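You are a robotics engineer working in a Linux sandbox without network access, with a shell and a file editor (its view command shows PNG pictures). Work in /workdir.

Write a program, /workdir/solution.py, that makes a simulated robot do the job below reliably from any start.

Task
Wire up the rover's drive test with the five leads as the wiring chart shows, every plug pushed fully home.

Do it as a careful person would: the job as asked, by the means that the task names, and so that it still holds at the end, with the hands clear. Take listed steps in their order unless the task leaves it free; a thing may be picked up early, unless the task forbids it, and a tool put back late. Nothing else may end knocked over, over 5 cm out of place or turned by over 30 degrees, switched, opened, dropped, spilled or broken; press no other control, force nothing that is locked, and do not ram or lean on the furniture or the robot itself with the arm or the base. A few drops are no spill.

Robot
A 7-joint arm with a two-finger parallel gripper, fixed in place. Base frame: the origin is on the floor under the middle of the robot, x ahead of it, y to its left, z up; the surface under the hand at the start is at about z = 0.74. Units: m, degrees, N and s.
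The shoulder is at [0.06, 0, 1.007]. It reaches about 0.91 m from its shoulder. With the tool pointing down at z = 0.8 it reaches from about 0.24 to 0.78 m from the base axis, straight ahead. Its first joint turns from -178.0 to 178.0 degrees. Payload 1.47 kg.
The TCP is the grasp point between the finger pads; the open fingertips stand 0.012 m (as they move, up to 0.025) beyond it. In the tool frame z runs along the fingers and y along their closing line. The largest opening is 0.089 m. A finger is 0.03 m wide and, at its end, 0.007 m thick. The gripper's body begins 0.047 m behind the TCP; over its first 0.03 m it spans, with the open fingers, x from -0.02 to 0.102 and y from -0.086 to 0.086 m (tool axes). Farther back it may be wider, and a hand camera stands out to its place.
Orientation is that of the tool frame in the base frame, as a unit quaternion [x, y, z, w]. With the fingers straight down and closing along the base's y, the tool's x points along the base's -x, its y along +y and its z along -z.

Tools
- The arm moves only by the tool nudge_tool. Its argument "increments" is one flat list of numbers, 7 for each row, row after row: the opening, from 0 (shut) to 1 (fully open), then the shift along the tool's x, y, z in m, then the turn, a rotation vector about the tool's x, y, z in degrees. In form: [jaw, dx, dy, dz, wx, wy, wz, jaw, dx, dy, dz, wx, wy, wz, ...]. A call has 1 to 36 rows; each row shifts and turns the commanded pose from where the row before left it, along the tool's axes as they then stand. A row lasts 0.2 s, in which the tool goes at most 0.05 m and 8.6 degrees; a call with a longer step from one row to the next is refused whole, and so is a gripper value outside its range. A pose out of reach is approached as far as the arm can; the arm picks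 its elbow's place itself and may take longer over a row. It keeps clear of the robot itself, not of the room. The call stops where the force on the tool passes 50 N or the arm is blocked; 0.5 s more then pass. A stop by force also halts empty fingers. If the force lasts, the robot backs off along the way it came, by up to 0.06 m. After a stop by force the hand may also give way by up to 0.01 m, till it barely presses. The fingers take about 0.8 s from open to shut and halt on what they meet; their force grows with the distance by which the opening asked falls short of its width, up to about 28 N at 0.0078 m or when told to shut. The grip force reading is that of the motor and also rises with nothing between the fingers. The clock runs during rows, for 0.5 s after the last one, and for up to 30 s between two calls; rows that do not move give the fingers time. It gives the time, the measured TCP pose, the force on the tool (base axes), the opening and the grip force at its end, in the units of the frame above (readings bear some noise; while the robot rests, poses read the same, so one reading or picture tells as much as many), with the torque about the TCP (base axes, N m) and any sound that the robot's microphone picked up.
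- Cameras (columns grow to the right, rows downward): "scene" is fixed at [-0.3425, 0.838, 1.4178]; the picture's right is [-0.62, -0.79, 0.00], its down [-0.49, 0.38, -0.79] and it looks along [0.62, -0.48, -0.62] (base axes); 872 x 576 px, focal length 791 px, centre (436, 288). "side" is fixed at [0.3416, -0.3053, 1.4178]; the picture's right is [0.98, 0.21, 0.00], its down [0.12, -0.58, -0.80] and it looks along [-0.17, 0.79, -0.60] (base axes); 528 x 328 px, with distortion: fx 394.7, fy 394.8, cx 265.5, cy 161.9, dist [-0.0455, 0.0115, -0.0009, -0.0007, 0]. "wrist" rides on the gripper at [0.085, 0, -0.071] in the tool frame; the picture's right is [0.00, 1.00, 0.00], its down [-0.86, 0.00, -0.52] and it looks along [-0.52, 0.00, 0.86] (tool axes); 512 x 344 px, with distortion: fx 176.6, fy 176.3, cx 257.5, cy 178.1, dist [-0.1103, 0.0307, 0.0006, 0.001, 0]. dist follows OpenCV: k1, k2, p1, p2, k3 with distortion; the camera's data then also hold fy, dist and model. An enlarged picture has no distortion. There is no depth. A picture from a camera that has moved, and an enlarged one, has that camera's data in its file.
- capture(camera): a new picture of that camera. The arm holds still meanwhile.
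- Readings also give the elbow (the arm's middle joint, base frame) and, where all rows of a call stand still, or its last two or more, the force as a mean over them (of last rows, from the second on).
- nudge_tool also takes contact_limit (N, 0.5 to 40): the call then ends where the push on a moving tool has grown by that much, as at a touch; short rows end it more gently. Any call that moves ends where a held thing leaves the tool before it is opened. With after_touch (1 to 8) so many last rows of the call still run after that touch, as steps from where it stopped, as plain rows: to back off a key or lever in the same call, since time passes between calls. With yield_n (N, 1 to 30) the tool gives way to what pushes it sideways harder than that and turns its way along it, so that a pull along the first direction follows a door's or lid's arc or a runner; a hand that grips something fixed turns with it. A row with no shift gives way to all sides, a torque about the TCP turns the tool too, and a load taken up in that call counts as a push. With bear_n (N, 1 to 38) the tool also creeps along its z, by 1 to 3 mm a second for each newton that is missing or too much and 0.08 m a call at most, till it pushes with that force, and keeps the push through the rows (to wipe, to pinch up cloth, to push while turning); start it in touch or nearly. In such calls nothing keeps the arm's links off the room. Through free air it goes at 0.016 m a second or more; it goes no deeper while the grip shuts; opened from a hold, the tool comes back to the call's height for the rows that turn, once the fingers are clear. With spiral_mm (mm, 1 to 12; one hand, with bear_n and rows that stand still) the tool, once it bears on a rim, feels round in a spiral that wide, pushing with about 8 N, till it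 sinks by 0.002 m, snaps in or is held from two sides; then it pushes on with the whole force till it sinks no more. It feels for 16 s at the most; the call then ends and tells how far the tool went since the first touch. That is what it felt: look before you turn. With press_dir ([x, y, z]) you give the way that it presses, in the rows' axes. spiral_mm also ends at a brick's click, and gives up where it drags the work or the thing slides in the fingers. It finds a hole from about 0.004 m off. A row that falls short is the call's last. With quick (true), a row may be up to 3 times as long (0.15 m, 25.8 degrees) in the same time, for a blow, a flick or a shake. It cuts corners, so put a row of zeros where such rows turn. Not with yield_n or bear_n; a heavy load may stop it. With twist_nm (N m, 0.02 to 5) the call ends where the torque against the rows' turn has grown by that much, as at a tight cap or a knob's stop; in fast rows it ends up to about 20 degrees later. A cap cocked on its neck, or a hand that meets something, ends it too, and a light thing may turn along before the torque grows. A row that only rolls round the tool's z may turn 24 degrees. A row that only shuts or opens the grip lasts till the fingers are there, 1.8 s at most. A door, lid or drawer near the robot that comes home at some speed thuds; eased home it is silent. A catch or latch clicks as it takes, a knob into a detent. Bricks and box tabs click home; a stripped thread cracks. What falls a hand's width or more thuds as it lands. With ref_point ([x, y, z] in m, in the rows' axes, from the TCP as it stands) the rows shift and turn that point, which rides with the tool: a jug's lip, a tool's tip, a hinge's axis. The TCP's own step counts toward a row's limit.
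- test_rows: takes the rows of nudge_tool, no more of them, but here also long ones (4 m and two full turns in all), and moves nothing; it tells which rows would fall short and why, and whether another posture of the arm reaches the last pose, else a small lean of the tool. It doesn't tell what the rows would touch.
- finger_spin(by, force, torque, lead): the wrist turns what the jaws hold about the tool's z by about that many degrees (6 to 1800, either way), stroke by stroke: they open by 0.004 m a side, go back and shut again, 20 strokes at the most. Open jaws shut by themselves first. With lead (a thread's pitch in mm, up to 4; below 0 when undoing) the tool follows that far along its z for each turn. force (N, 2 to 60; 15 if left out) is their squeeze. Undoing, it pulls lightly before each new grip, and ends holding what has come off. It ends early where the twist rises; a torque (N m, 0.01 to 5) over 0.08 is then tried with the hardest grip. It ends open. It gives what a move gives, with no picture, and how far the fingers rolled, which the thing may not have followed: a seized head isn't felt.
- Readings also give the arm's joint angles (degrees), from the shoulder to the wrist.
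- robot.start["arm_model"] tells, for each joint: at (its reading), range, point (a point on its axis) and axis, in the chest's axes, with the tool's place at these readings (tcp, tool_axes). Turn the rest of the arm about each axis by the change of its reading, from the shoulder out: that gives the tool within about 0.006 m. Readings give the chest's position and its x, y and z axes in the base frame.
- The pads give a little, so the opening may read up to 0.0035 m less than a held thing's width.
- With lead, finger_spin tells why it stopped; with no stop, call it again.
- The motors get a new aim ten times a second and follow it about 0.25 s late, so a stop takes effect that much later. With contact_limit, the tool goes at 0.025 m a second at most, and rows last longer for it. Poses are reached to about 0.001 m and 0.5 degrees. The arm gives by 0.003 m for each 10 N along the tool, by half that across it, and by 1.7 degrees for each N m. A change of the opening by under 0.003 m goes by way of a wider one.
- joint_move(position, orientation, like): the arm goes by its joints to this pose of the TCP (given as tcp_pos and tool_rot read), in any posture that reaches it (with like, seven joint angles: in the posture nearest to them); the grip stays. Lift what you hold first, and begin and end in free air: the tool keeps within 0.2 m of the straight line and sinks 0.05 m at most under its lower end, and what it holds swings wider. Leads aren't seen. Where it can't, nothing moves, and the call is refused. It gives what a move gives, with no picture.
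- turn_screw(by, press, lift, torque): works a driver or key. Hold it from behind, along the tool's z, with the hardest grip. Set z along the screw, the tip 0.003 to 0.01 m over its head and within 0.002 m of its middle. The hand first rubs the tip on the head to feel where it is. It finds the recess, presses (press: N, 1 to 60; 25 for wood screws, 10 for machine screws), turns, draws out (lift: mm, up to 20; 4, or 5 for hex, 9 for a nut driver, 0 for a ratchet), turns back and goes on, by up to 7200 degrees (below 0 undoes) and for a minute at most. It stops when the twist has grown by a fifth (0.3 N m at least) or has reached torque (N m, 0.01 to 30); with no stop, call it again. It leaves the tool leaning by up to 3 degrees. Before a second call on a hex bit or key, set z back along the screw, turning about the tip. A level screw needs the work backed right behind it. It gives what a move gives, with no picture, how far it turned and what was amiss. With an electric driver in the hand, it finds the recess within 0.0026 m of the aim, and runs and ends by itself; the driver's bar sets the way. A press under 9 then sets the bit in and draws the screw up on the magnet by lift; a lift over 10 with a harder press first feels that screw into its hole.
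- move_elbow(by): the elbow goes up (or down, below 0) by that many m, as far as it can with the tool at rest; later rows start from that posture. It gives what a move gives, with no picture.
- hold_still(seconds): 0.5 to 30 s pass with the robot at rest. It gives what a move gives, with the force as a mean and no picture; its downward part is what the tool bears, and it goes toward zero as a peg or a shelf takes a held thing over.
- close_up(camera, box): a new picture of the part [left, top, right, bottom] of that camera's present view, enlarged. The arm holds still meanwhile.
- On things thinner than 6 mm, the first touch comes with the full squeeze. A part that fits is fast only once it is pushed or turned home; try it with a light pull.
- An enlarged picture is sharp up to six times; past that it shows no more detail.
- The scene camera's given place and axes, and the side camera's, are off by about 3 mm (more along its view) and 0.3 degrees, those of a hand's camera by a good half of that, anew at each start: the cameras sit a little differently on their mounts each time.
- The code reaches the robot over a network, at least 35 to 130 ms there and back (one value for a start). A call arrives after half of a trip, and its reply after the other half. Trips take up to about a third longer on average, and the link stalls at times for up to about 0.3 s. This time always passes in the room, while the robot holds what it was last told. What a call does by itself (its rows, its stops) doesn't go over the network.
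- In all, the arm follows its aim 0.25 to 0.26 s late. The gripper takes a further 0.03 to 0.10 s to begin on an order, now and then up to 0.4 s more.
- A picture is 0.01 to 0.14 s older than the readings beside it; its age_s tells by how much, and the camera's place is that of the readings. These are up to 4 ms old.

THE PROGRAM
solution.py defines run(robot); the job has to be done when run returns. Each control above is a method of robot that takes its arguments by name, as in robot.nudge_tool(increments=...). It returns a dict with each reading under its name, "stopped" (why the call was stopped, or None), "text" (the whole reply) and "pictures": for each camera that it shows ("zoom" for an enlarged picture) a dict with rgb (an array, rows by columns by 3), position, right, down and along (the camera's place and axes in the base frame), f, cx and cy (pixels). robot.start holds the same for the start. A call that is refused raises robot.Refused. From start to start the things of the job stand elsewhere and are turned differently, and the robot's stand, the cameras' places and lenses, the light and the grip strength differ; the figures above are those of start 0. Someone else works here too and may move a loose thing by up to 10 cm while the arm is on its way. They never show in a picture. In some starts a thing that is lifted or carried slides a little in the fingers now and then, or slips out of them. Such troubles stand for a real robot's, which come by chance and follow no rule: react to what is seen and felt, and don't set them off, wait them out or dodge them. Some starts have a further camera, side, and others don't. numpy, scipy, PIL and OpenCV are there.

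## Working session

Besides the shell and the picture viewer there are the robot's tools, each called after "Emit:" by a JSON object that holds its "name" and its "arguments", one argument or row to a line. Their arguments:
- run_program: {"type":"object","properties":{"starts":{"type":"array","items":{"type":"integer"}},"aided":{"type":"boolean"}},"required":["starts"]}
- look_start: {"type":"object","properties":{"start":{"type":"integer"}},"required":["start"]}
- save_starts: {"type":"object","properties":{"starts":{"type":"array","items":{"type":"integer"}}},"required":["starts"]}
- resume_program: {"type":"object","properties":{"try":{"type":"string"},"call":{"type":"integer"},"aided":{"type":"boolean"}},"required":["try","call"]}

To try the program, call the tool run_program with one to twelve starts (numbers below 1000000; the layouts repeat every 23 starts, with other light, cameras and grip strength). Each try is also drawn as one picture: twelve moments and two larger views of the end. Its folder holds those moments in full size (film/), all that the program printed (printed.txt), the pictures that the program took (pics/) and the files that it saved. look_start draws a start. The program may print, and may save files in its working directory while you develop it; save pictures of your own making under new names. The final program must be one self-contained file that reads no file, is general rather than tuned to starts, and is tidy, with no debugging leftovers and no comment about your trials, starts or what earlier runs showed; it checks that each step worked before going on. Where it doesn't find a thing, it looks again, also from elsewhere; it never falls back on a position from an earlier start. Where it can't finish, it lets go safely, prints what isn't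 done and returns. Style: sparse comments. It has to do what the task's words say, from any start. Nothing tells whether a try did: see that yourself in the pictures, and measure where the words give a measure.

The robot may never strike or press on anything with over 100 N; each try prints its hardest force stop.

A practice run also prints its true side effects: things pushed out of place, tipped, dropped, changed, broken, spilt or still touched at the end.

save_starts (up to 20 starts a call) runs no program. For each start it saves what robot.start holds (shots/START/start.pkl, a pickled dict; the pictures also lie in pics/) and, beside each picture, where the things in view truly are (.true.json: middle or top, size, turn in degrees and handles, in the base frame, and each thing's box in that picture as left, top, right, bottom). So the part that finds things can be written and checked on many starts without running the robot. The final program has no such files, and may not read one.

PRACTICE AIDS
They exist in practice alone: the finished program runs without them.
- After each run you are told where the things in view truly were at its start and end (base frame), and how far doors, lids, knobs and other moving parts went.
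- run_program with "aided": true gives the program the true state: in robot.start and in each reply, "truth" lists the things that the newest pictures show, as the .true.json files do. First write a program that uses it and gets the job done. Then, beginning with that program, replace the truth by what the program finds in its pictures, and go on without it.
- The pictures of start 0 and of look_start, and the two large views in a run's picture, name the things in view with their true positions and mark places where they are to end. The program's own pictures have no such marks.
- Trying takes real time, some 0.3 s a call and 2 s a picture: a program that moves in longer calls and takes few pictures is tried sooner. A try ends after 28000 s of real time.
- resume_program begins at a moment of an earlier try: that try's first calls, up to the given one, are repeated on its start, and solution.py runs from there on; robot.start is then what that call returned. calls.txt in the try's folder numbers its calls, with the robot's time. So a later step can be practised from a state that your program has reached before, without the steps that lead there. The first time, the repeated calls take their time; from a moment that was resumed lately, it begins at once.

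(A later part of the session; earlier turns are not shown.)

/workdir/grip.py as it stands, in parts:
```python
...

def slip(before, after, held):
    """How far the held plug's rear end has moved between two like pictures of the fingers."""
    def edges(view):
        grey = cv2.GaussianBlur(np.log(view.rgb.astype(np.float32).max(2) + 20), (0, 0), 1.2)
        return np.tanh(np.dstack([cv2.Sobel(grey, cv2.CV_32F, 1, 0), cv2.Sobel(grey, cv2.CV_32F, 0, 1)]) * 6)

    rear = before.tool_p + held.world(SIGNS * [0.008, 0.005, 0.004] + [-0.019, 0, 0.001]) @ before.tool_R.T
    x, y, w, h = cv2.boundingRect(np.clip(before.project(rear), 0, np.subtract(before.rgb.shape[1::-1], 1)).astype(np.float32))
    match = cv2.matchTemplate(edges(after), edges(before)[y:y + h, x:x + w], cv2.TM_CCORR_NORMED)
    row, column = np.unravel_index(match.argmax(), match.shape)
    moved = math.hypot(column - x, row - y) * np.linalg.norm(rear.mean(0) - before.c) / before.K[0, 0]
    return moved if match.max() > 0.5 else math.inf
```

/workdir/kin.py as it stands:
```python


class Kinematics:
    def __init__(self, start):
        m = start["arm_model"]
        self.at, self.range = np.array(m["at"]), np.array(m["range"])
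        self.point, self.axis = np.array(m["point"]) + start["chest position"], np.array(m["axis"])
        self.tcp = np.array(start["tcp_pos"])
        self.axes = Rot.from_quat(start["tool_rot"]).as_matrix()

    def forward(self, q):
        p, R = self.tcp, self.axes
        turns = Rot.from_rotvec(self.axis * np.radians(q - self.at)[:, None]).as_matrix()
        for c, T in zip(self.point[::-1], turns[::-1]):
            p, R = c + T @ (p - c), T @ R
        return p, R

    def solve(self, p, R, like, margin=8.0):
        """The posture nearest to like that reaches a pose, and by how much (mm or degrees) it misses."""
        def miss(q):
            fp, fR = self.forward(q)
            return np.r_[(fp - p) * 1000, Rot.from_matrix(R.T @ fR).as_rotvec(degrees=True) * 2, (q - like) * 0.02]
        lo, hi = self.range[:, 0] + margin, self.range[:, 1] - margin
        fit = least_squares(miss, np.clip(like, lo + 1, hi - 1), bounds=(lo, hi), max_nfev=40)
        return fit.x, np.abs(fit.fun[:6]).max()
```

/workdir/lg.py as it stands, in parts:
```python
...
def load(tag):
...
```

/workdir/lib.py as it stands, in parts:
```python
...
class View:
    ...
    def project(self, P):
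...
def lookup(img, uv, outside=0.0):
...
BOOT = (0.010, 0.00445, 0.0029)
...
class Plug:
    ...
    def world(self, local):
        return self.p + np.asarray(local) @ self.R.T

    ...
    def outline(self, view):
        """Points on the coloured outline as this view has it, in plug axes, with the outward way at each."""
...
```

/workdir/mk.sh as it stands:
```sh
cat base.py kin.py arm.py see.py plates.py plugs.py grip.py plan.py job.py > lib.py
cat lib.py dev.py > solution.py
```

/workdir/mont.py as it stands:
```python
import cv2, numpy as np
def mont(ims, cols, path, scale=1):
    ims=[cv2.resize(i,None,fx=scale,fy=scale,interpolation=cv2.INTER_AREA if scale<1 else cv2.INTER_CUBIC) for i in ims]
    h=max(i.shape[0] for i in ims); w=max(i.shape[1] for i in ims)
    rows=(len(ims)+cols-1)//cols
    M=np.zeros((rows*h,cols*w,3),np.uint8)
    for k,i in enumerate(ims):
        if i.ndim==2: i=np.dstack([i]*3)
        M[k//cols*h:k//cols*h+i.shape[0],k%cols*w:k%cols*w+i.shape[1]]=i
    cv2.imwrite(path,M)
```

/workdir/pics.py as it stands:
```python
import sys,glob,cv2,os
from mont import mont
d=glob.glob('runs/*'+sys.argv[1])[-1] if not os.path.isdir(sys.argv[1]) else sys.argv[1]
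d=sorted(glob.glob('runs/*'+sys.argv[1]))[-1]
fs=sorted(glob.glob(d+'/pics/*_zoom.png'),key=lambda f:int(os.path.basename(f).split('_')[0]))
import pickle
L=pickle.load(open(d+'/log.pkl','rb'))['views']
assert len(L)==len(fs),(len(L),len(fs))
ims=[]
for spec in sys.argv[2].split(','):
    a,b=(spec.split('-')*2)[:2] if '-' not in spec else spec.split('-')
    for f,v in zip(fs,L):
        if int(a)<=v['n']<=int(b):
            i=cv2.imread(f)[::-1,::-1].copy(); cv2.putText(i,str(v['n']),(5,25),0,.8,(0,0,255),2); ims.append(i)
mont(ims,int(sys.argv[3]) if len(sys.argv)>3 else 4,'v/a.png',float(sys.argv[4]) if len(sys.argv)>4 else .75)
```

Emit:
{"name": "run_program", "arguments": {
  "starts": [2,0,1,3],
  "aided": true
}}

```text
start 2: the program ran to its end; ended at 1022 s after 760 calls; force stops 0; side effects: none; picture: runs/012_start2/film.png
truly, at the start (base frame, m): yellow motor lead middle [0.138, 0.623, 0.743]; yellow motor plug middle [0.192, 0.722, 0.746], turned -52.0 degrees; yellow motor plug middle [0.247, 0.651, 0.746], turned -52.0 degrees; red power lead middle [0.265, 0.491, 0.743]; red power plug middle [0.328, 0.581, 0.746], turned -58.0 degrees; red power plug middle [0.377, 0.505, 0.746], turned -58.0 degrees; white data lead middle [0.3, 0.399, 0.744]; white data plug middle [0.313, 0.511, 0.747], turned -30.0 degrees; white data plug middle [0.392, 0.462, 0.746], turned -31.0 degrees; blue network lead middle [0.403, 0.264, 0.743]; blue network plug middle [0.477, 0.351, 0.746], turned -64.0 degrees; blue network plug middle [0.517, 0.27, 0.746], turned -64.0 degrees; yellow motor lead middle [0.535, 0.157, 0.743]; yellow motor plug middle [0.617, 0.233, 0.746], turned -71.0 degrees; yellow motor plug middle [0.647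, 0.148, 0.746], turned -71.0 degrees
truly, at the end (base frame, m): yellow motor lead middle [0.25, 0.582, 0.759]; yellow motor plug middle [0.234, 0.722, 0.772], turned -45.0 degrees; yellow motor plug middle [0.39, 0.566, 0.772], turned -45.0 degrees; red power lead middle [0.295, 0.527, 0.752]; red power plug middle [0.298, 0.657, 0.772], turned -45.0 degrees; red power plug middle [0.422, 0.532, 0.77], turned -45.0 degrees; white data lead middle [0.439, 0.374, 0.754]; white data plug middle [0.375, 0.519, 0.751], turned 10.0 degrees; white data plug middle [0.577, 0.379, 0.772], turned -45.0 degrees; blue network lead middle [0.602, 0.22, 0.756]; blue network plug middle [0.611, 0.348, 0.772], turned -45.0 degrees; blue network plug middle [0.734, 0.224, 0.772], turned -45.0 degrees; yellow motor lead middle [0.578, 0.2, 0.744]; yellow motor plug middle [0.554, 0.317, 0.746], turned -2.0 degrees; yellow motor plug middle [0.613, 0.287, 0.746], turned 3.0 degrees; wiring chart middle [0.64, 0.71, 0.873], turned -32.0 degrees
there is no room for the fingers
RIGHT motor: the plug's outline does not fit
CONTROLLER B: there is no room for the fingers
RIGHT motor: the plug's outline does not fit
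RIGHT motor: the plug's outline does not fit
CONTROLLER DATA: the plug's outline does not fit
CONTROLLER DATA: the plug's outline does not fit
CONTROLLER B: there is no room for the fingers
RIGHT motor: the plug's outline does not fit
CONTROLLER B: there is no room for the fingers
CONTROLLER DATA: the plug's outline does not fit
RIGHT motor: the plug's outline does not fit
RIGHT motor: the plug's outline does not fit
CONTROLLER DATA: the hand met something on its way
Not plugged in: CONTROLLER DATA, CONTROLLER B, RIGHT motor

start 0: the program ran to its end; ended at 1712 s after 1155 calls; force stops 0; side effects: none; picture: runs/012_start0/film.png
truly, at the start (base frame, m): yellow motor lead middle [0.031, 0.386, 0.739]; yellow motor plug middle [0.023, 0.497, 0.746], turned -20.0 degrees; yellow motor plug middle [0.108, 0.467, 0.747], turned -20.0 degrees; red power lead middle [0.082, 0.436, 0.743]; red power plug middle [0.154, 0.522, 0.746], turned -64.0 degrees; red power plug middle [0.194, 0.441, 0.746], turned -64.0 degrees; white data lead middle [0.222, 0.345, 0.744]; white data plug middle [0.26, 0.449, 0.746], turned -43.0 degrees; white data plug middle [0.326, 0.388, 0.746], turned -45.0 degrees; blue network lead middle [0.285, 0.327, 0.743]; blue network plug middle [0.311, 0.437, 0.746], turned -36.0 degrees; blue network plug middle [0.383, 0.384, 0.746], turned -36.0 degrees; yellow motor lead middle [0.339, 0.196, 0.743]; yellow motor plug middle [0.359, 0.306, 0.746], turned -34.0 degrees; yellow motor plug middle [0.434, 0.256, 0.746], turned -34.0 degrees
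truly, at the end (base frame, m): yellow motor lead middle [0.112, 0.576, 0.757]; yellow motor plug middle [0.093, 0.721, 0.772], turned -41.0 degrees; yellow motor plug middle [0.247, 0.566, 0.772], turned -48.0 degrees; red power lead middle [0.187, 0.439, 0.75]; red power plug middle [0.152, 0.532, 0.746], turned -14.0 degrees; red power plug middle [0.281, 0.533, 0.772], turned -45.0 degrees; white data lead middle [0.307, 0.372, 0.756]; white data plug middle [0.313, 0.5, 0.772], turned -45.0 degrees; white data plug middle [0.435, 0.379, 0.772], turned -45.0 degrees; blue network lead middle [0.458, 0.223, 0.755]; blue network plug middle [0.469, 0.348, 0.772], turned -45.0 degrees; blue network plug middle [0.592, 0.225, 0.772], turned -46.0 degrees; yellow motor lead middle [0.305, 0.335, 0.75]; yellow motor plug middle [0.346, 0.468, 0.772], turned -45.0 degrees; yellow motor plug middle [0.433, 0.268, 0.748], turned -95.0 degrees; wiring chart middle [0.519, 0.634, 0.873], turned -55.0 degrees
ngers
RIGHT motor: the plug slid in the fingers
BATTERY OUT: the plug slid in the fingers
RIGHT motor: the plug slid in the fingers
RIGHT motor: the plug slid in the fingers
BATTERY OUT: there is no room for the fingers
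BATTERY OUT: there is no room for the fingers
RIGHT motor: the plug slid in the fingers
BATTERY OUT: there is no room for the fingers
RIGHT motor: the plug slid in the fingers
BATTERY OUT: there is no room for the fingers
RIGHT motor: the plug slid in the fingers
BATTERY OUT: there is no room for the fingers
RIGHT motor: the plug slid in the fingers
BATTERY OUT: there is no room for the fingers
RIGHT motor: the plug slid in the fingers
Not plugged in: BATTERY OUT, RIGHT motor

start 1: the program ran to its end; ended at 1135 s after 842 calls; force stops 0; side effects: none; picture: runs/012_start1/film.png
truly, at the start (base frame, m): yellow motor lead middle [0.161, 0.469, 0.743]; yellow motor plug middle [0.211, 0.569, 0.746], turned -50.0 degrees; yellow motor plug middle [0.269, 0.5, 0.746], turned -50.0 degrees; red power lead middle [0.298, 0.315, 0.743]; red power plug middle [0.303, 0.427, 0.746], turned -29.0 degrees; red power plug middle [0.384, 0.386, 0.746], turned -24.0 degrees; white data lead middle [0.365, 0.222, 0.744]; white data plug middle [0.396, 0.332, 0.746], turned -37.0 degrees; white data plug middle [0.459, 0.276, 0.746], turned -37.0 degrees; blue network lead middle [0.399, 0.234, 0.743]; blue network plug middle [0.458, 0.332, 0.746], turned -54.0 degrees; blue network plug middle [0.509, 0.258, 0.746], turned -53.0 degrees; yellow motor lead middle [0.624, 0.008, 0.743]; yellow motor plug middle [0.61, 0.12, 0.746], turned -17.0 degrees; yellow motor plug middle [0.697, 0.094, 0.746], turned -17.0 degrees
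truly, at the end (base frame, m): yellow motor lead middle [0.286, 0.475, 0.759]; yellow motor plug middle [0.269, 0.616, 0.772], turned -45.0 degrees; yellow motor plug middle [0.426, 0.46, 0.772], turned -45.0 degrees; red power lead middle [0.329, 0.422, 0.756]; red power plug middle [0.333, 0.551, 0.772], turned -45.0 degrees; red power plug middle [0.458, 0.427, 0.772], turned -45.0 degrees; white data lead middle [0.493, 0.26, 0.755]; white data plug middle [0.49, 0.394, 0.772], turned -44.0 degrees; white data plug middle [0.612, 0.272, 0.771], turned -45.0 degrees; blue network lead middle [0.634, 0.117, 0.758]; blue network plug middle [0.646, 0.241, 0.773], turned -45.0 degrees; blue network plug middle [0.769, 0.118, 0.772], turned -45.0 degrees; yellow motor lead middle [0.624, 0.008, 0.743]; yellow motor plug middle [0.61, 0.12, 0.746], turned -16.0 degrees; yellow motor plug middle [0.697, 0.094, 0.746], turned -17.0 degrees; wiring chart middle [0.601, 0.582, 0.873], turned -48.0 degrees
es not fit
CONTROLLER B: the plug's outline does not fit
CONTROLLER B: the plug's outline does not fit
RIGHT motor: the hand met something on its way
CONTROLLER B: the plug's outline does not fit
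CONTROLLER B: the plug's outline does not fit
RIGHT motor: the hand met something on its way
CONTROLLER B: the plug's outline does not fit
RIGHT motor: the hand met something on its way
CONTROLLER B: the plug's outline does not fit
RIGHT motor: the plug's outline does not fit
CONTROLLER B: the plug's outline does not fit
RIGHT motor: the hand met something on its way
CONTROLLER B: the plug's outline does not fit
RIGHT motor: the hand met something on its way
Not plugged in: CONTROLLER B, RIGHT motor

start 3: the program ran to its end; ended at 1794 s after 1292 calls; force stops 0; side effects: none; picture: runs/012_start3/film.png
truly, at the start (base frame, m): yellow motor lead middle [0.068, 0.486, 0.739]; yellow motor plug middle [0.115, 0.588, 0.746], turned -48.0 degrees; yellow motor plug middle [0.175, 0.521, 0.746], turned -48.0 degrees; red power lead middle [0.238, 0.505, 0.746]; red power plug middle [0.207, 0.618, 0.746], turned -17.0 degrees; red power plug middle [0.293, 0.592, 0.746], turned -17.0 degrees; white data lead middle [0.26, 0.486, 0.743]; white data plug middle [0.349, 0.554, 0.746], turned -76.0 degrees; white data plug middle [0.371, 0.467, 0.746], turned -76.0 degrees; blue network lead middle [0.395, 0.309, 0.743]; blue network plug middle [0.41, 0.422, 0.746], turned -31.0 degrees; blue network plug middle [0.487, 0.376, 0.746], turned -31.0 degrees; yellow motor lead middle [0.539, 0.182, 0.743]; yellow motor plug middle [0.55, 0.294, 0.746], turned -29.0 degrees; yellow motor plug middle [0.628, 0.25, 0.746], turned -29.0 degrees
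truly, at the end (base frame, m): yellow motor lead middle [0.214, 0.56, 0.75]; yellow motor plug middle [0.177, 0.668, 0.746], turned -10.0 degrees; yellow motor plug middle [0.319, 0.637, 0.772], turned -45.0 degrees; red power lead middle [0.255, 0.529, 0.752]; red power plug middle [0.201, 0.642, 0.746], turned -8.0 degrees; red power plug middle [0.352, 0.604, 0.772], turned -45.0 degrees; white data lead middle [0.268, 0.468, 0.743]; white data plug middle [0.35, 0.553, 0.746], turned -65.0 degrees; white data plug middle [0.373, 0.466, 0.746], turned -64.0 degrees; blue network lead middle [0.518, 0.275, 0.75]; blue network plug middle [0.425, 0.411, 0.746], turned 21.0 degrees; blue network plug middle [0.663, 0.295, 0.772], turned -45.0 degrees; yellow motor lead middle [0.539, 0.182, 0.743]; yellow motor plug middle [0.55, 0.294, 0.746], turned -29.0 degrees; yellow motor plug middle [0.628, 0.25, 0.746], turned -29.0 degrees; wiring chart middle [0.647, 0.683, 0.873], turned -26.0 degrees
BATTERY OUT: the plug slid in the fingers
BATTERY OUT: the plug slid in the fingers
BATTERY OUT: the plug slid in the fingers
COMPUTER NET: the plug slid in the fingers
Not plugged in: LEFT motor, BATTERY OUT, CONTROLLER DATA, COMPUTER DATA 2, COMPUTER NET, CONTROLLER
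```

```bash
cd /workdir && cut -c1-170 runs/012_start1/dev.txt | grep -v "^   hand\|^   short" | head -130
```

```text
survey [483.6 421.6 740. ] 44.981150911223 [-0.3  0.9  0.7  0.8 -1.6  2. ]
#35 t42 over 0:(-88,296,-5,0.80) 3:(-96,206,-5,0.80) 6:(-124,-303,27,0.82) 10:(-81,-382,27,0.81) 1:(-124,131,19,0.81) 4:(-95,44,19,0.80) 5:(-122,-1,11,0.84) 8:(-117,-85,1
 -> 3 CONTROLLER A 
   lean 8 side -1
   meas #43 motor [-95.9 207.3   6.5] y-5 p0 r0 s0.82 true-est [-0.4 -0.2 -0.5] yaw 0 tilt 90 z [0.74, 0.753]
   meas #46 motor [-96.  207.3   6.5] y-5 p0 r0 s0.88 true-est [-0.3 -0.1 -0.5] yaw -0 tilt 90 z [0.74, 0.753]
   grip #46 gap 27.0 off [0. 0. 0.]  
   slip 0.3
   slip 0.3
    #65 nudge_tool stopped in row 21: the force on the tool changed by as much  snap [-0.8, -0.9, -0.1]
   seat 3 #71 [0.1 0.1 0. ] s1.00 true-est [0.4 0.2 0. ] yaw 0 tilt 90 z [0.765, 0.779]
#76 t103 over 0:(-85,289,51,0.84) 6:(-124,-303,27,0.82) 10:(-81,-381,27,0.80) 1:(-124,132,19,0.82) 4:(-95,45,19,0.82) 5:(-122,-1,11,0.84) 8:(-119,-85,11,0.81) 9:(-82,-46,
 -> 0 LEFT motor aside motor [-60.  259.    6.5] y0 p0 r0 s0.00
   lean 8 side -1
   meas #82 motor [-85.9 290.1   6.5] y52 p0 r0 s0.89 true-est [-0.1 -0.2 -0.5] yaw 0 tilt 90 z [0.74, 0.753]
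   meas #85 motor [-85.9 290.2   6.5] y52 p0 r0 s0.91 true-est [-0.2 -0.3 -0.5] yaw 0 tilt 90 z [0.74, 0.753]
   grip #85 gap 27.0 off [0. 0. 0.]  
#105 t142 over 0:(-52,254,35,0.85) 6:(-124,-303,27,0.82) 10:(-81,-381,27,0.80) 1:(-124,131,19,0.82) 4:(-95,44,19,0.82) 5:(-121,-1,11,0.84) 8:(-118,-85,11,0.81) 9:(-81,-47
 -> 0 LEFT motor aside motor [-60.  254.    6.5] y0 p0 r0 s0.00
   lean 8 side -1
   meas #111 motor [-53.7 254.2   6.5] y35 p0 r0 s0.99 true-est [-0.4 -0.2 -0.5] yaw -0 tilt 90 z [0.74, 0.753]
   meas #114 motor [-53.7 254.2   6.5] y35 p0 r0 s1.00 true-est [-0.4 -0.2 -0.5] yaw 0 tilt 90 z [0.74, 0.753]
   grip #114 gap 27.0 off [0. 0. 0.]  
#134 t181 over 0:(-57,255,35,0.84) 6:(-124,-303,27,0.82) 10:(-81,-381,27,0.79) 1:(-124,131,19,0.82) 4:(-95,45,19,0.82) 5:(-121,-1,11,0.84) 8:(-118,-85,11,0.81) 9:(-82,-46
 -> 1 BATTERY OUT 
   lean 8 side -1
   meas #140 power [-123.5  131.1    6.5] y16 p0 r0 s0.88 true-est [-0.3  0.5 -0.5] yaw 0 tilt 90 z [0.74, 0.753]
   meas #143 power [-123.2  131.2    6.5] y16 p0 r0 s0.87 true-est [-0.6  0.5 -0.5] yaw 0 tilt 90 z [0.74, 0.753]
   grip #143 gap 23.0 off [0. 0. 0.]  
   slip 0.4
   slip 0.3
    #159 nudge_tool stopped in row 22: the force on the tool changed by as much  snap [-0.9, -1.6, -0.5]
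   seat 1 #165 [0.1 0.4 0. ] s1.00 true-est [-1.   0.3  0. ] yaw 0 tilt 90 z [0.765, 0.779]
#170 t232 over 0:(-51,256,35,0.84) 6:(-124,-303,27,0.82) 10:(-81,-381,27,0.80) 4:(-86,46,-21,0.79) 5:(-122,-1,11,0.84) 8:(-118,-85,11,0.81) 9:(-83,-46,-13,0.80) 11:(-98,-
 -> 0 LEFT motor aside motor [-60.  136.1   6.5] y0 p0 r0 s0.00
   lean 8 side -1
   meas #176 motor [-52.3 255.6   6.5] y35 p0 r0 s1.00 true-est [-0.4 -0.2  0.5] yaw 0 tilt 89 z [0.74, 0.754]
   meas #179 motor [-52.3 255.6   6.5] y35 p0 r0 s1.00 true-est [-0.4 -0.2  0.5] yaw 0 tilt 89 z [0.74, 0.754]
   grip #179 gap 27.0 off [0. 0. 0.]  
    #192 nudge_tool stopped in row 9: the force on the tool changed by as much a None [0.1, -0.2, 0.7]
#200 t278 over 0:(-59,137,3,0.84) 6:(-124,-303,27,0.83) 10:(-81,-381,27,0.80) 4:(-84,42,-29,0.69) 5:(-122,-1,11,0.84) 8:(-117,-85,11,0.81) 9:(-82,-46,-13,0.80) 11:(-98,-1
 -> 0 LEFT motor 
   lean 8 side -1
   meas #206 motor [-60.1 136.4   6.5] y1 p0 r0 s0.83 true-est [-0.2 -0.6 -0.5] yaw 0 tilt 90 z [0.74, 0.753]
   meas #209 motor [-60.1 136.3   6.5] y1 p0 r0 s0.88 true-est [-0.2 -0.6 -0.5] yaw 0 tilt 90 z [0.74, 0.753]
   grip #209 gap 27.0 off [0. 0. 0.]  
   slip 0.4
   slip 0.5
    #231 nudge_tool stopped in row 23: the force on the tool changed by as much  snap [-0.4, 0.2, -0.2]
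   seat 0 #237 [-0.1  0.4  0. ] s1.00 true-est [-0.4  0.4  0. ] yaw 0 tilt 90 z [0.765, 0.779]
#242 t336 over 6:(-123,-302,27,0.82) 10:(-81,-381,27,0.80) 4:(-84,43,-29,0.80) 5:(-121,-1,11,0.84) 8:(-117,-85,11,0.81) 9:(-82,-46,-13,0.79) 11:(-99,-135,-13,0.78)
 -> 4 CONTROLLER POWER 
   lean 8 side -1
   meas #248 power [-84.7  43.1   6.5] y-33 p0 r0 s0.85 true-est [-0.3 -0.1 -0.5] yaw -0 tilt 90 z [0.74, 0.753]
   meas #251 power [-84.7  43.1   6.5] y-33 p0 r0 s0.89 true-est [-0.3 -0.1 -0.5] yaw -0 tilt 90 z [0.74, 0.753]
   grip #251 gap 20.2 off [0.  1.4 0. ]  
   slip inf
CONTROLLER POWER: the plug slid in the fingers
#273 t380 over 6:(-124,-303,27,0.82) 10:(-81,-382,27,0.80) 4:(-83,43,-29,0.80) 5:(-122,-1,11,0.85) 8:(-117,-85,11,0.80) 9:(-81,-47,-13,0.80) 11:(-98,-136,-13,0.78)
 -> 10 RIGHT motor 
   lean 8 side 1
RIGHT motor: the plug's outline does not fit
#286 t398 over 6:(-124,-303,27,0.83) 10:(-81,-382,27,0.81) 4:(-84,44,-29,0.81) 5:(-123,-1,11,0.85) 8:(-118,-85,11,0.82) 9:(-81,-44,-5,0.79) 11:(-99,-132,-5,0.79)
 -> 8 COMPUTER DATA 2 
   lean 8 side 1
   meas #292 data [-119.6  -85.4    6.5] y9 p0 r0 s0.82 true-est [-0.2 -0.1 -0.5] yaw -1 tilt 90 z [0.74, 0.753]
   meas #295 data [-119.8  -85.4    6.5] y8 p0 r0 s0.87 true-est [-0.1 -0.2 -0.5] yaw -0 tilt 90 z [0.74, 0.753]
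   grip #295 gap 27.0 off [0. 0. 0.] SWEEP [0. 0. 0.] 
   slip 0.5
   slip 1.4
    #315 nudge_tool stopped in row 22: the force on the tool changed by as much  snap [-1.3, -0.5, -0.1]
   seat 8 #321 [ 0.1  0.1 -0.1] s0.99 true-est [-0.4 -0.4 -1. ] yaw 0 tilt 92 z [0.764, 0.779]
#326 t451 over 6:(-124,-303,27,0.82) 10:(-81,-382,27,0.81) 4:(-83,43,-29,0.81) 5:(-126,0,51,0.86) 9:(-74,-47,3,0.81) 11:(-95,-134,11,0.78)
 -> 4 CONTROLLER POWER 
   lean 8 side -1
   meas #334 power [-83.2  42.8   6.5] y-33 p0 r0 s0.86 true-est [-0.5  0.1 -0.5] yaw -0 tilt 90 z [0.74, 0.753]
   meas #337 power [-83.1  42.7   6.5] y-33 p0 r0 s0.90 true-est [-0.6  0.  -0.5] yaw 0 tilt 90 z [0.74, 0.753]
   grip #337 gap 23.0 off [0. 0. 0.]  
   slip inf
CONTROLLER POWER: the plug slid in the fingers
#361 t502 over 6:(-124,-303,27,0.82) 10:(-81,-381,27,0.80) 4:(-83,43,-29,0.80) 5:(-126,-0,51,0.83) 9:(-75,-47,3,0.81) 11:(-96,-137,3,0.78)
 -> 10 RIGHT motor 
   lean 8 side 1
RIGHT motor: the plug's outline does not fit
#374 t521 over 6:(-124,-303,27,0.83) 10:(-81,-382,27,0.80) 4:(-83,43,-29,0.81) 5:(-126,0,51,0.87) 9:(-75,-47,3,0.81) 11:(-96,-134,11,0.78)
 -> 5 CONTROLLER DATA 
   lean 8 side 1
   meas #380 data [-127.8   -2.4    6.5] y48 p0 r0 s0.82 true-est [-0.1 -0.1  0.5] yaw 1 tilt 89 z [0.74, 0.754]
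   meas #383 data [-127.8   -2.4    6.5] y49 p0 r0 s0.87 true-est [-0.  -0.1  0.5] yaw 1 tilt 89 z [0.74, 0.754]
   grip #383 gap 27.0 off [0. 0. 0.]  
   slip 0.3
   slip 0.3
    #405 nudge_tool stopped in row 20: the force on the tool changed by as much  snap [-1.5, -2.0, 0.5]
   seat 5 #411 [-0.1  0.2 -0. ] s0.94 true-est [-0.5  0.1  0. ] yaw 0 tilt 89 z [0.765, 0.779]
#416 t574 over 6:(-124,-303,27,0.82) 10:(-81,-382,27,0.81) 4:(-83,43,-29,0.81) 9:(-75,-47,3,0.82) 11:(-95,-134,11,0.79)
 -> 4 CONTROLLER POWER 
   lean 8 side -1
   meas #424 power [-82.8  42.4   6.5] y-33 p0 r0 s0.86 true-est [-0.1 -0.1 -0.5] yaw -0 tilt 90 z [0.74, 0.753]
   meas #427 power [-82.7  42.5   6.5] y-33 p0 r0 s0.90 true-est [-0.1 -0.2 -0.5] yaw 0 tilt 90 z [0.74, 0.753]
   grip #427 gap 23.0 off [0. 0. 0.]  
   slip 0.2
   slip 0.2
    #446 nudge_tool stopped in row 22: the force on the tool changed by as much  snap [-1.2, -1.0, 0.3]
   seat 4 #452 [0.3 0.1 0. ] s1.00 true-est [-0.3  0.1  0. ] yaw 0 tilt 90 z [0.765, 0.779]
#457 t630 over 6:(-124,-302,27,0.82) 10:(-81,-381,27,0.80) 9:(-74,-47,3,0.82) 11:(-96,-137,3,0.78)
 -> 10 RIGHT motor 
   lean 8 side 1
RIGHT motor: the plug's outline does not fit
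#470 t649 over 6:(-124,-303,27,0.83) 10:(-81,-382,27,0.80) 9:(-75,-47,3,0.82) 11:(-96,-134,11,0.79)
 -> 6 CONTROLLER B aside motor [-170.  -182.8    6.5] y0 p0 r0 s0.00
   lean 8 side 1
CONTROLLER B: the plug's outline does not fit
#481 t660 over 6:(-123,-303,27,0.82) 10:(-80,-382,27,0.81) 9:(-75,-47,3,0.82) 11:(-95,-134,11,0.79)
 -> 11 SCANNER NET 
   lean 8 side 1
   meas #487 net [ -96.5 -135.2    6.5] y8 p0 r0 s0.85 true-est [ 0.2 -0.1 -0.5] yaw 0 tilt 90 z [0.74, 0.753]
   meas #490 net [ -96.5 -135.2    6.5] y8 p0 r0 s0.90 true-est [ 0.1 -0.1 -0.5] yaw -0 tilt 90 z [0.74, 0.753]
   grip #490 gap 26.0 off [0. 0. 0.]  
   slip 0.7
   slip 0.0
    #513 nudge_tool stopped in row 22: the force on the tool changed by as much  None [3.6, 2.2, -1.3]
    #514 nudge_tool stopped in row 15: the force on the tool changed by as much  snap [-0.8, 0.2, -1.2]
    refused joint_move it found no way there; nothing moved
   seat 11 #520 [ 0.7 -0.2  0. ] s1.00 true-est [-0.2 -0.4  0. ] yaw 0 tilt 90 z [0.765, 0.779]
#525 t723 over 6:(-123,-303,27,0.73) 10:(-81,-382,27,0.69) 9:(-74,-128,59,0.79)
 -> 9 COMPUTER NET aside net [ -95.  -248.     6.5] y0 p0 r0 s0.00
   lean 8 side 1
   meas #531 net [ -75.5 -127.5    6.9] y61 p4 r0 s0.65 true-est [-0.5 -0.   0. ] yaw 0 tilt 86 z [0.739, 0.756]
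COMPUTER NET: the plug's outline does not fit
#540 t740 over 6:(-123,-303,27,0.73) 10:(-81,-382,27,0.68) 9:(-76,-127,67,0.79)
```

```bash
cd /workdir && python3 pics.py 012_start1 38-46,250-265,276-286,528-535 4 0.7
```

```text
(no output)
```

View /workdir/v/a.png

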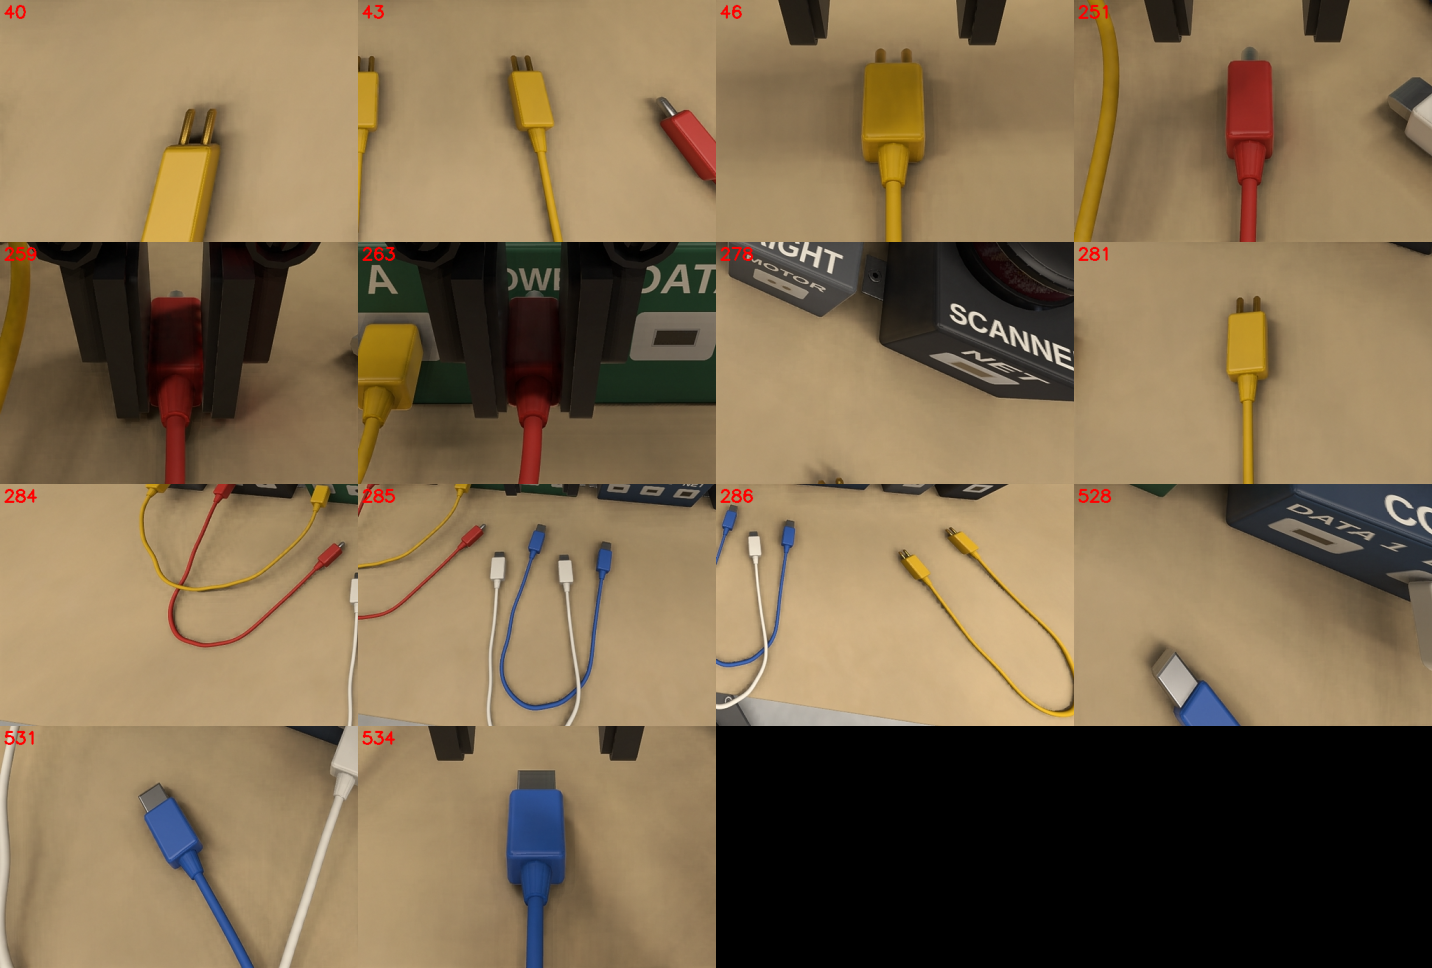

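```bash
cd /workdir && for s in 0 2 3; do echo == $s; grep -B3 "slid in" runs/012_start$s/dev.txt | grep "hand\|slip" | sed 's/q \[[^]]*\]//' | cut -c1-150 | awk 'NR<=21'; done; echo; cat runs/012_start*/dev.txt | grep "^   slip" | sort | uniq -c | awk '{printf "%s:%s ",$3,$1}'; echo; cat runs/012_start*/dev.txt | grep -v "^ \|^#\|^s" | sed 's/.*: //' | sort | uniq -c
```

```text
== 0
   hand #85 gap 16.6 F [-0.5 -0.6  0.7]  true-est [-0.3  0.3  0.5] yaw 0 tilt 90 z [0.74, 0.753]
   hand #90 gap 17.2 F [ 0.9 -0.2 -0.3]  true-est [0.4 0.  0.4] yaw 0 tilt 90 z [0.791, 0.804]
   slip inf
   hand #159 gap 17.3 F [ 0.1 -0.6 -0.4]  true-est [ 0.1 -0.6  0.5] yaw 1 tilt 90 z [0.74, 0.753]
   hand #164 gap 17.3 F [-0.2 -0.8 -0.8]  true-est [ 0.3  0.4 -0. ] yaw -0 tilt 90 z [0.791, 0.804]
   slip inf
   hand #324 gap 13.2 F [ 0.3 -0.4 -0.8]  true-est [0.3 0.1 0.5] yaw -0 tilt 90 z [0.74, 0.753]
   hand #328 gap 12.5 F [-0.4  0.4  0.4]  true-est [-0.7  0.1 -0.2] yaw 0 tilt 90 z [0.791, 0.804]
   slip inf
   hand #461 gap 12.7 F [ 0.4  0.6 -0.4]  true-est [-0.4 -0.4  0.5] yaw -0 tilt 90 z [0.74, 0.753]
   hand #465 gap 13.2 F [-0.  -0.1  0. ]  true-est [-0.2  0.3 -0.1] yaw -0 tilt 90 z [0.791, 0.804]
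   slip inf
   hand #494 gap 17.0 F [ 0.4 -0.3  0. ]  true-est [ 0.6 -0.5  0.5] yaw 0 tilt 90 z [0.74, 0.753]
   hand #498 gap 17.2 F [-0.6  1.6 -0.1]  true-est [ 0.4 -0.2 -0.2] yaw -0 tilt 90 z [0.792, 0.805]
   slip inf
   hand #596 gap 12.5 F [-0.2  0.2  0.1]  true-est [-0.6  0.1  0.5] yaw 0 tilt 90 z [0.74, 0.753]
   hand #600 gap 13.3 F [0.8 0.8 0.4]  true-est [-0.2  0.5 -0.2] yaw 0 tilt 90 z [0.791, 0.804]
   slip inf
   hand #656 gap 17.5 F [ 0.3  0.7 -0.3]  true-est [ 0.8  0.1 -0. ] yaw -0 tilt 90 z [0.74, 0.753]
   hand #660 gap 17.5 F [-0.5  1.5 -0.2]  true-est [ 1.3 -0.1  0.3] yaw 0 tilt 92 z [0.791, 0.806]
   slip inf
== 2
== 3
   hand #56 gap 13.3 F [-0.1  0.  -0.1]  true-est [-0.9  0.  -0.5] yaw -0 tilt 90 z [0.74, 0.753]
   hand #60 gap 13.3 F [-0.1 -0.2 -0.2]  true-est [-0.6 -0.   0.5] yaw -0 tilt 90 z [0.791, 0.804]
   slip inf
   hand #714 gap 12.8 F [ 0.6 -0.4  0.1]  true-est [-0.4 -0.2  0.5] yaw -0 tilt 90 z [0.74, 0.753]
   hand #718 gap 13.1 F [ 0.8  0.3 -0.9]  true-est [-1.3  0.  -0.3] yaw -0 tilt 90 z [0.792, 0.805]
   slip inf
   hand #793 gap 13.3 F [ 0.1  0.1 -0.1]  true-est [-0.6  0.1  0.5] yaw 0 tilt 90 z [0.74, 0.753]
   hand #797 gap 12.5 F [-0.  -1.1 -0.5]  true-est [-0.9 -0.3  0.4] yaw -0 tilt 90 z [0.791, 0.804]
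   slip inf
   slip 0.6
   hand #874 gap 15.9 F [-0.6 -0.6 -0.8]  true-est [-0.7 -0.3  0.1] yaw -0 tilt 90 z [0.765, 0.778]
   slip inf

0.0:17 0.2:6 0.3:13 0.4:3 0.5:5 0.6:2 0.7:1 0.8:1 1.0:2 1.2:1 1.3:1 1.4:1 inf:24 
      1 BATTERY OUT, RIGHT motor
      1 CONTROLLER B, RIGHT motor
      1 CONTROLLER DATA, CONTROLLER B, RIGHT motor
      1 LEFT motor, BATTERY OUT, CONTROLLER DATA, COMPUTER DATA 2, COMPUTER NET, CONTROLLER B, RIGHT motor
      7 the hand met something on its way
     24 the plug slid in the fingers
     34 the plug's outline does not fit
     14 there is no room for the fingers
```

```bash
cd /workdir && cat > t5.py <<'EOF'
from lg import *
def draw(v,plug,gain=1.6):
    im=np.clip(v.rgb[...,::-1]*gain,0,255).astype(np.uint8).copy()
    for q in v.project(plug.world(plug.outline(v)[0])): cv2.circle(im,(int(round(q[0])),int(round(q[1]))),1,(255,0,255),-1)
    return im[::-1,::-1][:,120:392].copy()
def now(v):
    k,p,R=v.held; return Plug(k,v.tool_p+v.tool_R@p,v.tool_R@R)
if __name__=='__main__':
  ims=[]
  for tag,ns in (('012_start0',(85,90,324,328,656,660)),('012_start3',(56,60,874)),('012_start1',(259,263))):
    j,V=load(tag)
    for n in ns: ims.append(draw(V[n],now(V[n])))
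  H=[v for v in V.values() if hasattr(v,'held') and v.held[0] in('data','net')]
  ims+=[draw(v,now(v)) for v in H[:3]+H[6:10]]
  mont(ims,6,'v/a.png',1)
EOF
python3 t5.py
```

```text
(no output)
```

View /workdir/v/a.png

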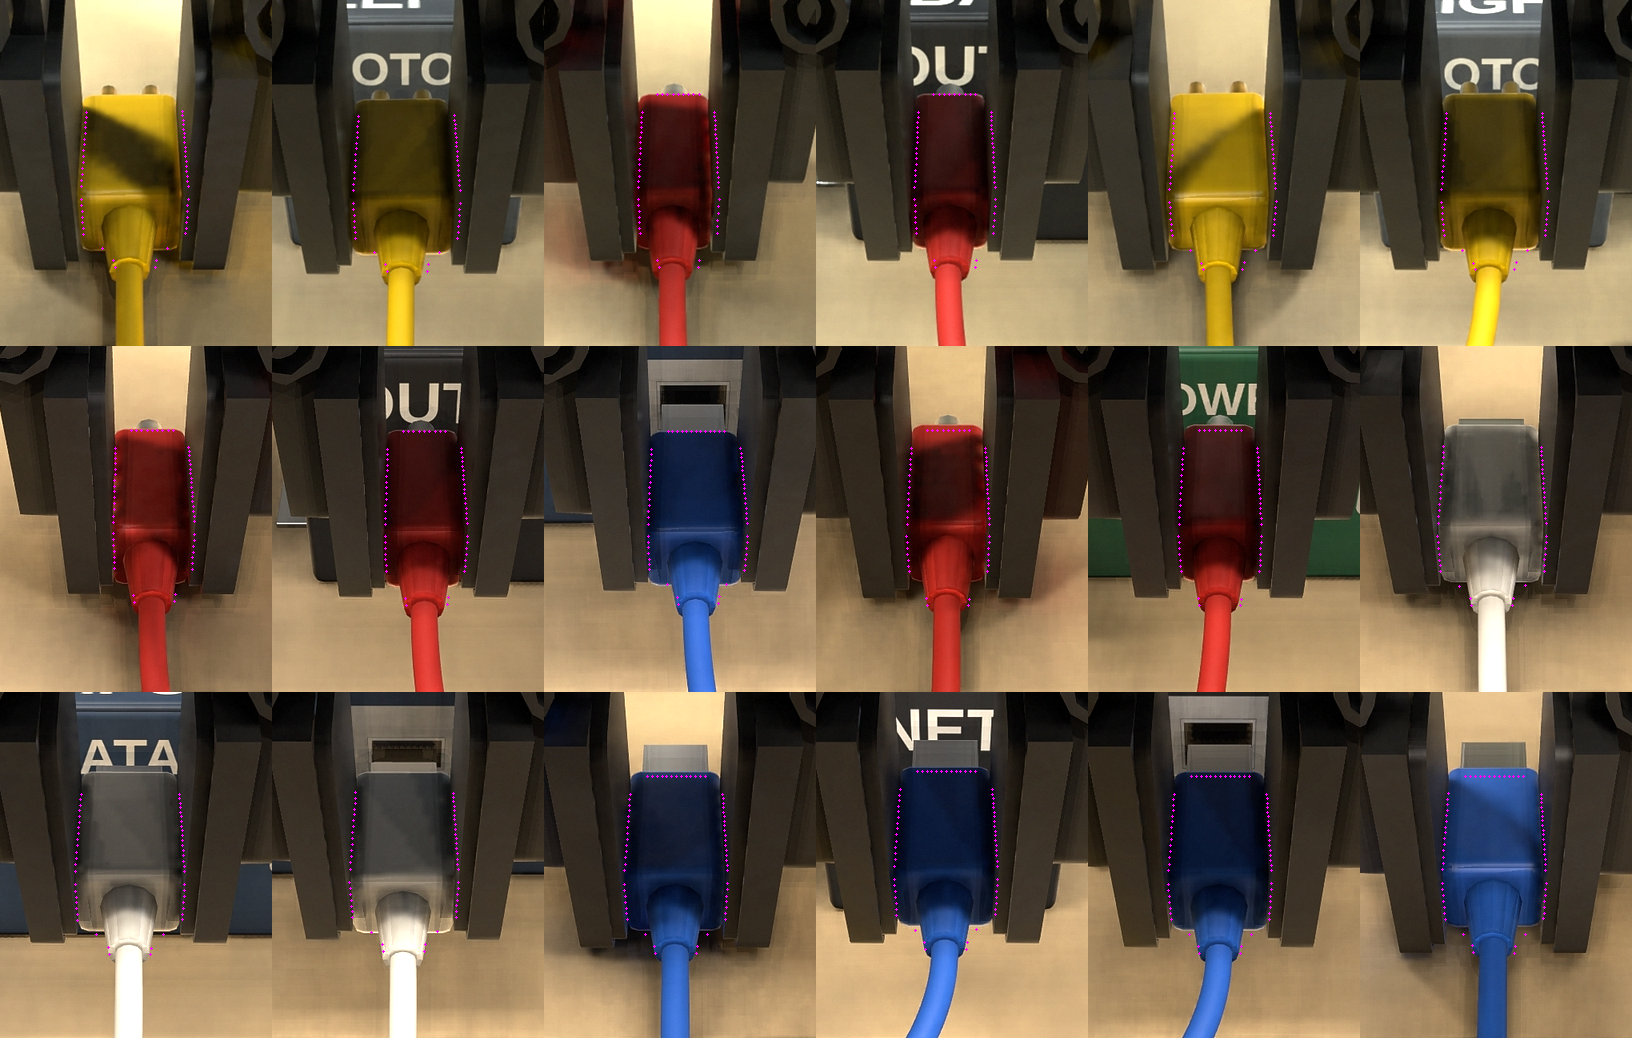

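```bash
cd /workdir && python3 - <<'EOF'
s=open('grip.py').read()
s=s[:s.index('def slip(')]+'''def has_slid(view, plug):
    """Whether the cross edges of a held plug fit the picture clearly better somewhere else than at this pose."""
    grey = np.log(cv2.GaussianBlur(view.rgb.astype(np.float32), (0, 0), 1.0) + 12)
    edge = np.linalg.norm(np.gradient(grey, axis=0), axis=2)
    edge = cv2.dilate(edge / (edge + 0.05), np.ones((3, 1)))
    x, y, z = plug.half - 0.0006
    arc, flank = np.linspace(-1, 1, 9), np.r_[-1, -0.9, -0.8, 0.8, 0.9, 1] * (y - 0.0008)
    lines = [([[x, s, z] for s in arc * (y - 0.001)], 1.0), ([[-x, s, z] for s in arc * (y - 0.001)], 0.5), ([[-x, s, -z] for s in flank], 1.0),
             ([[-x - BOOT[0], BOOT[2] * math.sin(a), BOOT[2] * math.cos(a)] for a in arc], 1.0)]
    shifts = np.mgrid[-0.009:0.0091:0.0003, 0:1, -0.009:0.0046:0.0015].reshape(3, -1).T
    scores, near = [], []
    for pitch in np.arange(-24, 25, 4):
        turn = Rot.from_euler("y", pitch, degrees=True).as_matrix()
        found = [lookup(edge, view.project(plug.world(shifts[:, None] + line @ turn.T))) for line, _ in lines]
        scores.append(sum(weight * np.percentile(f, 30, axis=1) for f, (_, weight) in zip(found, lines)))
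        near.append((np.abs(shifts).max(1) < 0.0016) & (np.abs(shifts[:, 0] + shifts[:, 2]) < 0.0019) & (abs(pitch) <= 4))
    scores = np.array(scores)
    return scores[np.array(near)].max() / scores.max()
'''
open('grip.py','w').write(s)
EOF
sh mk.sh; cat > t6.py <<'EOF'
from t5 import *
import time
R={}
for tag in ('012_start0','012_start1','012_start2','012_start3','011_start6'):
    j,V=load(tag)
    H=[v for v in V.values() if hasattr(v,'held')]
    for i,v in enumerate(H):
        p=now(v); t=time.time()
        r=has_slid(v,p); R.setdefault('0',[]).append(r)
        if r<0.9: print(tag,v.n,p.kind,round(r,2))
        if i%3==0:
            for name,d,a in (('x3',[.003,0,0],0),('x-3',[-.003,0,0],0),('z3',[0,0,.003],0),('z5',[0,0,.005],0),('p12',[0,0,0],12),('p-12',[0,0,0],-12)):
                R.setdefault(name,[]).append(has_slid(v,Plug(p.kind,p.world(d),p.R@Rot.from_euler('y',a,degrees=True).as_matrix())))
print(time.time()-t)
np.set_printoptions(precision=2)
for k,r in R.items(): print(k,len(r),np.percentile(r,[0,2,10,25,50,75,90,100]))
EOF
python3 t6.py
```

```text
012_start0 241 data 0.87
012_start0 284 power 0.88
012_start0 289 power 0.9
012_start0 660 motor 0.89
012_start0 699 net 0.89
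012_start0 736 power 0.89
012_start0 837 power 0.81
012_start0 841 power 0.67
012_start0 960 motor 0.86
012_start0 1052 motor 0.86
012_start1 158 power 0.9
012_start1 263 power 0.89
012_start1 512 net 0.87
012_start1 585 net 0.85
012_start1 636 net 0.87
012_start2 712 power 0.9
012_start3 641 power 0.88
012_start3 754 net 0.89
011_start6 317 net 0.9
011_start6 320 net 0.89
011_start6 359 net 0.9
0.03444051742553711
0 197 [0.67 0.86 0.9  0.92 0.96 0.98 1.   1.  ]
x3 66 [0.45 0.64 0.71 0.75 0.86 0.94 0.98 1.  ]
x-3 66 [0.39 0.46 0.62 0.73 0.78 0.84 0.87 0.93]
z3 66 [0.48 0.52 0.68 0.72 0.76 0.88 0.93 0.99]
z5 66 [0.32 0.33 0.39 0.45 0.57 0.71 0.76 0.91]
p12 66 [0.55 0.61 0.65 0.69 0.74 0.78 0.81 0.99]
p-12 66 [0.54 0.56 0.68 0.7  0.74 0.81 0.9  0.97]
```

```bash
cd /workdir && grep -B6 "met something" runs/012_start1/dev.txt | cut -c1-170 | head -16;  grep -B8 "met something" runs/012_start2/dev.txt | cut -c1-170 | head -16; echo; for s in 0 2 3; do echo == $s; grep -B5 "no room" runs/012_start$s/dev.txt | cut -c1-200 | head -14; done
```

```text
#670 t896 over 6:(-124,-303,27,0.83) 10:(-83,-382,-149,0.66)
 -> 10 RIGHT motor aside motor [ -60.  -501.9    6.5] y0 p0 r0 s0.00
   lean 8 side -1
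   meas #678 motor [ -80.3 -382.7    6.5] y28 p0 r0 s0.66 true-est [-0.2  0.3 -0.5] yaw -0 tilt 90 z [0.74, 0.753]
   meas #681 motor [ -80.2 -382.5    6.5] y28 p0 r0 s0.73 true-est [-0.4  0.2 -0.5] yaw -0 tilt 90 z [0.74, 0.753]
   grip #681 gap 27.0 off [0.  0.  3.6] SWEEP [9.9 9.9 0. ] 
RIGHT motor: the hand met something on its way
--
#712 t952 over 6:(-124,-303,27,0.82) 10:(-83,-382,-149,0.65)
 -> 10 RIGHT motor 
   lean 8 side -1
   meas #720 motor [ -80.  -382.1    8.2] y28 p-1 r-3 s0.62 true-est [-0.7 -0.1 -2.2] yaw -0 tilt 90 z [0.74, 0.753]
   meas #723 motor [ -80.1 -382.3    6.5] y28 p0 r0 s0.74 true-est [-0.6  0.  -0.5] yaw -0 tilt 90 z [0.74, 0.753]
   grip #723 gap 27.0 off [0.  0.  3.6] SWEEP [9.9 9.9 0. ] 
RIGHT motor: the hand met something on its way
--
 -> 0 LEFT motor 
   lean 8 side -1
    refused joint_move it found no way there; nothing moved
    refused joint_move it found no way there; nothing moved
   meas #73 motor [-43.9 320.2   7.6] y-7 p-1 r4 s1.00 true-est [ 0.   0.9 -1.6] yaw 0 tilt 90 z [0.74, 0.753]
   meas #76 motor [-43.8 321.1   5.8] y-7 p-1 r4 s1.00 true-est [ 0.  -0.1  0.2] yaw -0 tilt 90 z [0.74, 0.753]
   grip #76 gap 27.9 off [0. 0. 0.]  
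   hand #86 gap 16.8 F [0.1 0.1 0.1] q [  -2.5   -3.9 -136.7] true-est [0.  0.6 1.2] yaw -0 tilt 90 z [0.74, 0.753]
LEFT motor: the hand met something on its way
--
   lean 8 side 1
RIGHT motor: the plug's outline does not fit
#737 t997 over 6:(-74,-222,43,0.84) 10:(-54,-283,51,0.81) 5:(-53,50,59,0.76)
 -> 5 CONTROLLER DATA aside data [-60.   -9.5   6.5] y0 p0 r0 s0.00
   lean 8 side 1
   meas #743 data [-58.2  47.1  17.4] y55 p-23 r-21 s0.67 true-est [ 0.4  0.6 -0.6] yaw 6 tilt 66 z [0.74, 0.774]

== 0
#913 t1375 over 10:(-98,-272,-53,0.67) 1:(-108,117,35,0.66)
 -> 1 BATTERY OUT 
   lean 8 side -1
   meas #919 power [-106.4  116.7    6.5] y31 p0 r0 s0.82 true-est [-0.1 -0.8 -0.5] yaw -0 tilt 90 z [0.74, 0.753]
   meas #922 power [-106.3  116.8    6.5] y31 p0 r0 s0.85 true-est [-0.2 -0.8 -0.5] yaw -0 tilt 90 z [0.74, 0.753]
BATTERY OUT: there is no room for the fingers
#928 t1393 over 10:(-98,-271,-53,0.66) 1:(-108,117,35,0.66)
 -> 1 BATTERY OUT 
   lean 8 side -1
   meas #934 power [-106.3  116.7    6.5] y31 p0 r0 s0.82 true-est [-0.2 -0.7 -0.5] yaw -0 tilt 90 z [0.74, 0.753]
   meas #937 power [-106.3  116.6    6.5] y31 p0 r0 s0.85 true-est [-0.1 -0.7 -0.5] yaw -0 tilt 90 z [0.74, 0.753]
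BATTERY OUT: there is no room for the fingers
--
#974 t1458 over 10:(-98,-272,-53,0.67) 1:(-108,117,35,0.65)
== 2
#277 t403 over 3:(-53,231,3,0.81) 6:(-74,-222,43,0.83) 10:(-55,-284,51,0.82) 1:(-46,123,-13,0.78) 4:(-65,36,-13,0.79) 5:(-106,88,19,0.84) 8:(-84,-5,11,0.85)
 -> 6 CONTROLLER B aside motor [ -60.  -131.6    6.5] y0 p0 r0 s0.00
   lean 8 side 1
   meas #283 motor [ -74.3 -222.2    6.5] y43 p0 r0 s0.66 true-est [ 0.5  0.8 -0.5] yaw -0 tilt 90 z [0.74, 0.753]
   meas #286 motor [ -74.2 -222.     6.5] y43 p0 r0 s0.77 true-est [ 0.3  0.7 -0.5] yaw 0 tilt 90 z [0.74, 0.753]
CONTROLLER B: there is no room for the fingers
--
#303 t435 over 3:(-54,231,3,0.81) 6:(-74,-222,43,0.83) 10:(-55,-284,51,0.81) 1:(-46,123,-13,0.78) 4:(-65,36,-13,0.79) 5:(-106,88,19,0.84) 8:(-84,-5,11,0.84)
 -> 6 CONTROLLER B aside motor [ -60.  -131.6    6.5] y0 p0 r0 s0.00
   lean 8 side 1
   meas #309 motor [ -74.  -221.8    6.5] y43 p0 r0 s0.68 true-est [ 0.   0.7 -0.5] yaw -0 tilt 90 z [0.74, 0.753]
   meas #312 motor [ -74.  -221.8    6.5] y43 p0 r0 s0.78 true-est [ 0.   0.7 -0.5] yaw 0 tilt 90 z [0.74, 0.753]
CONTROLLER B: there is no room for the fingers
--
== 3
```

```bash
cd /workdir && python3 pics.py 012_start1 662-670 4 0.8 && cp v/a.png v/b.png && python3 pics.py 012_start0 910-922 4 0.8 && python3 -c "
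import cv2,numpy as np
a,b=cv2.imread('v/a.png'),cv2.imread('v/b.png'); w=min(a.shape[1],b.shape[1]); cv2.imwrite('v/a.png',np.vstack([b[:,:w],a[:,:w]]))"
```

```text
(no output)
```

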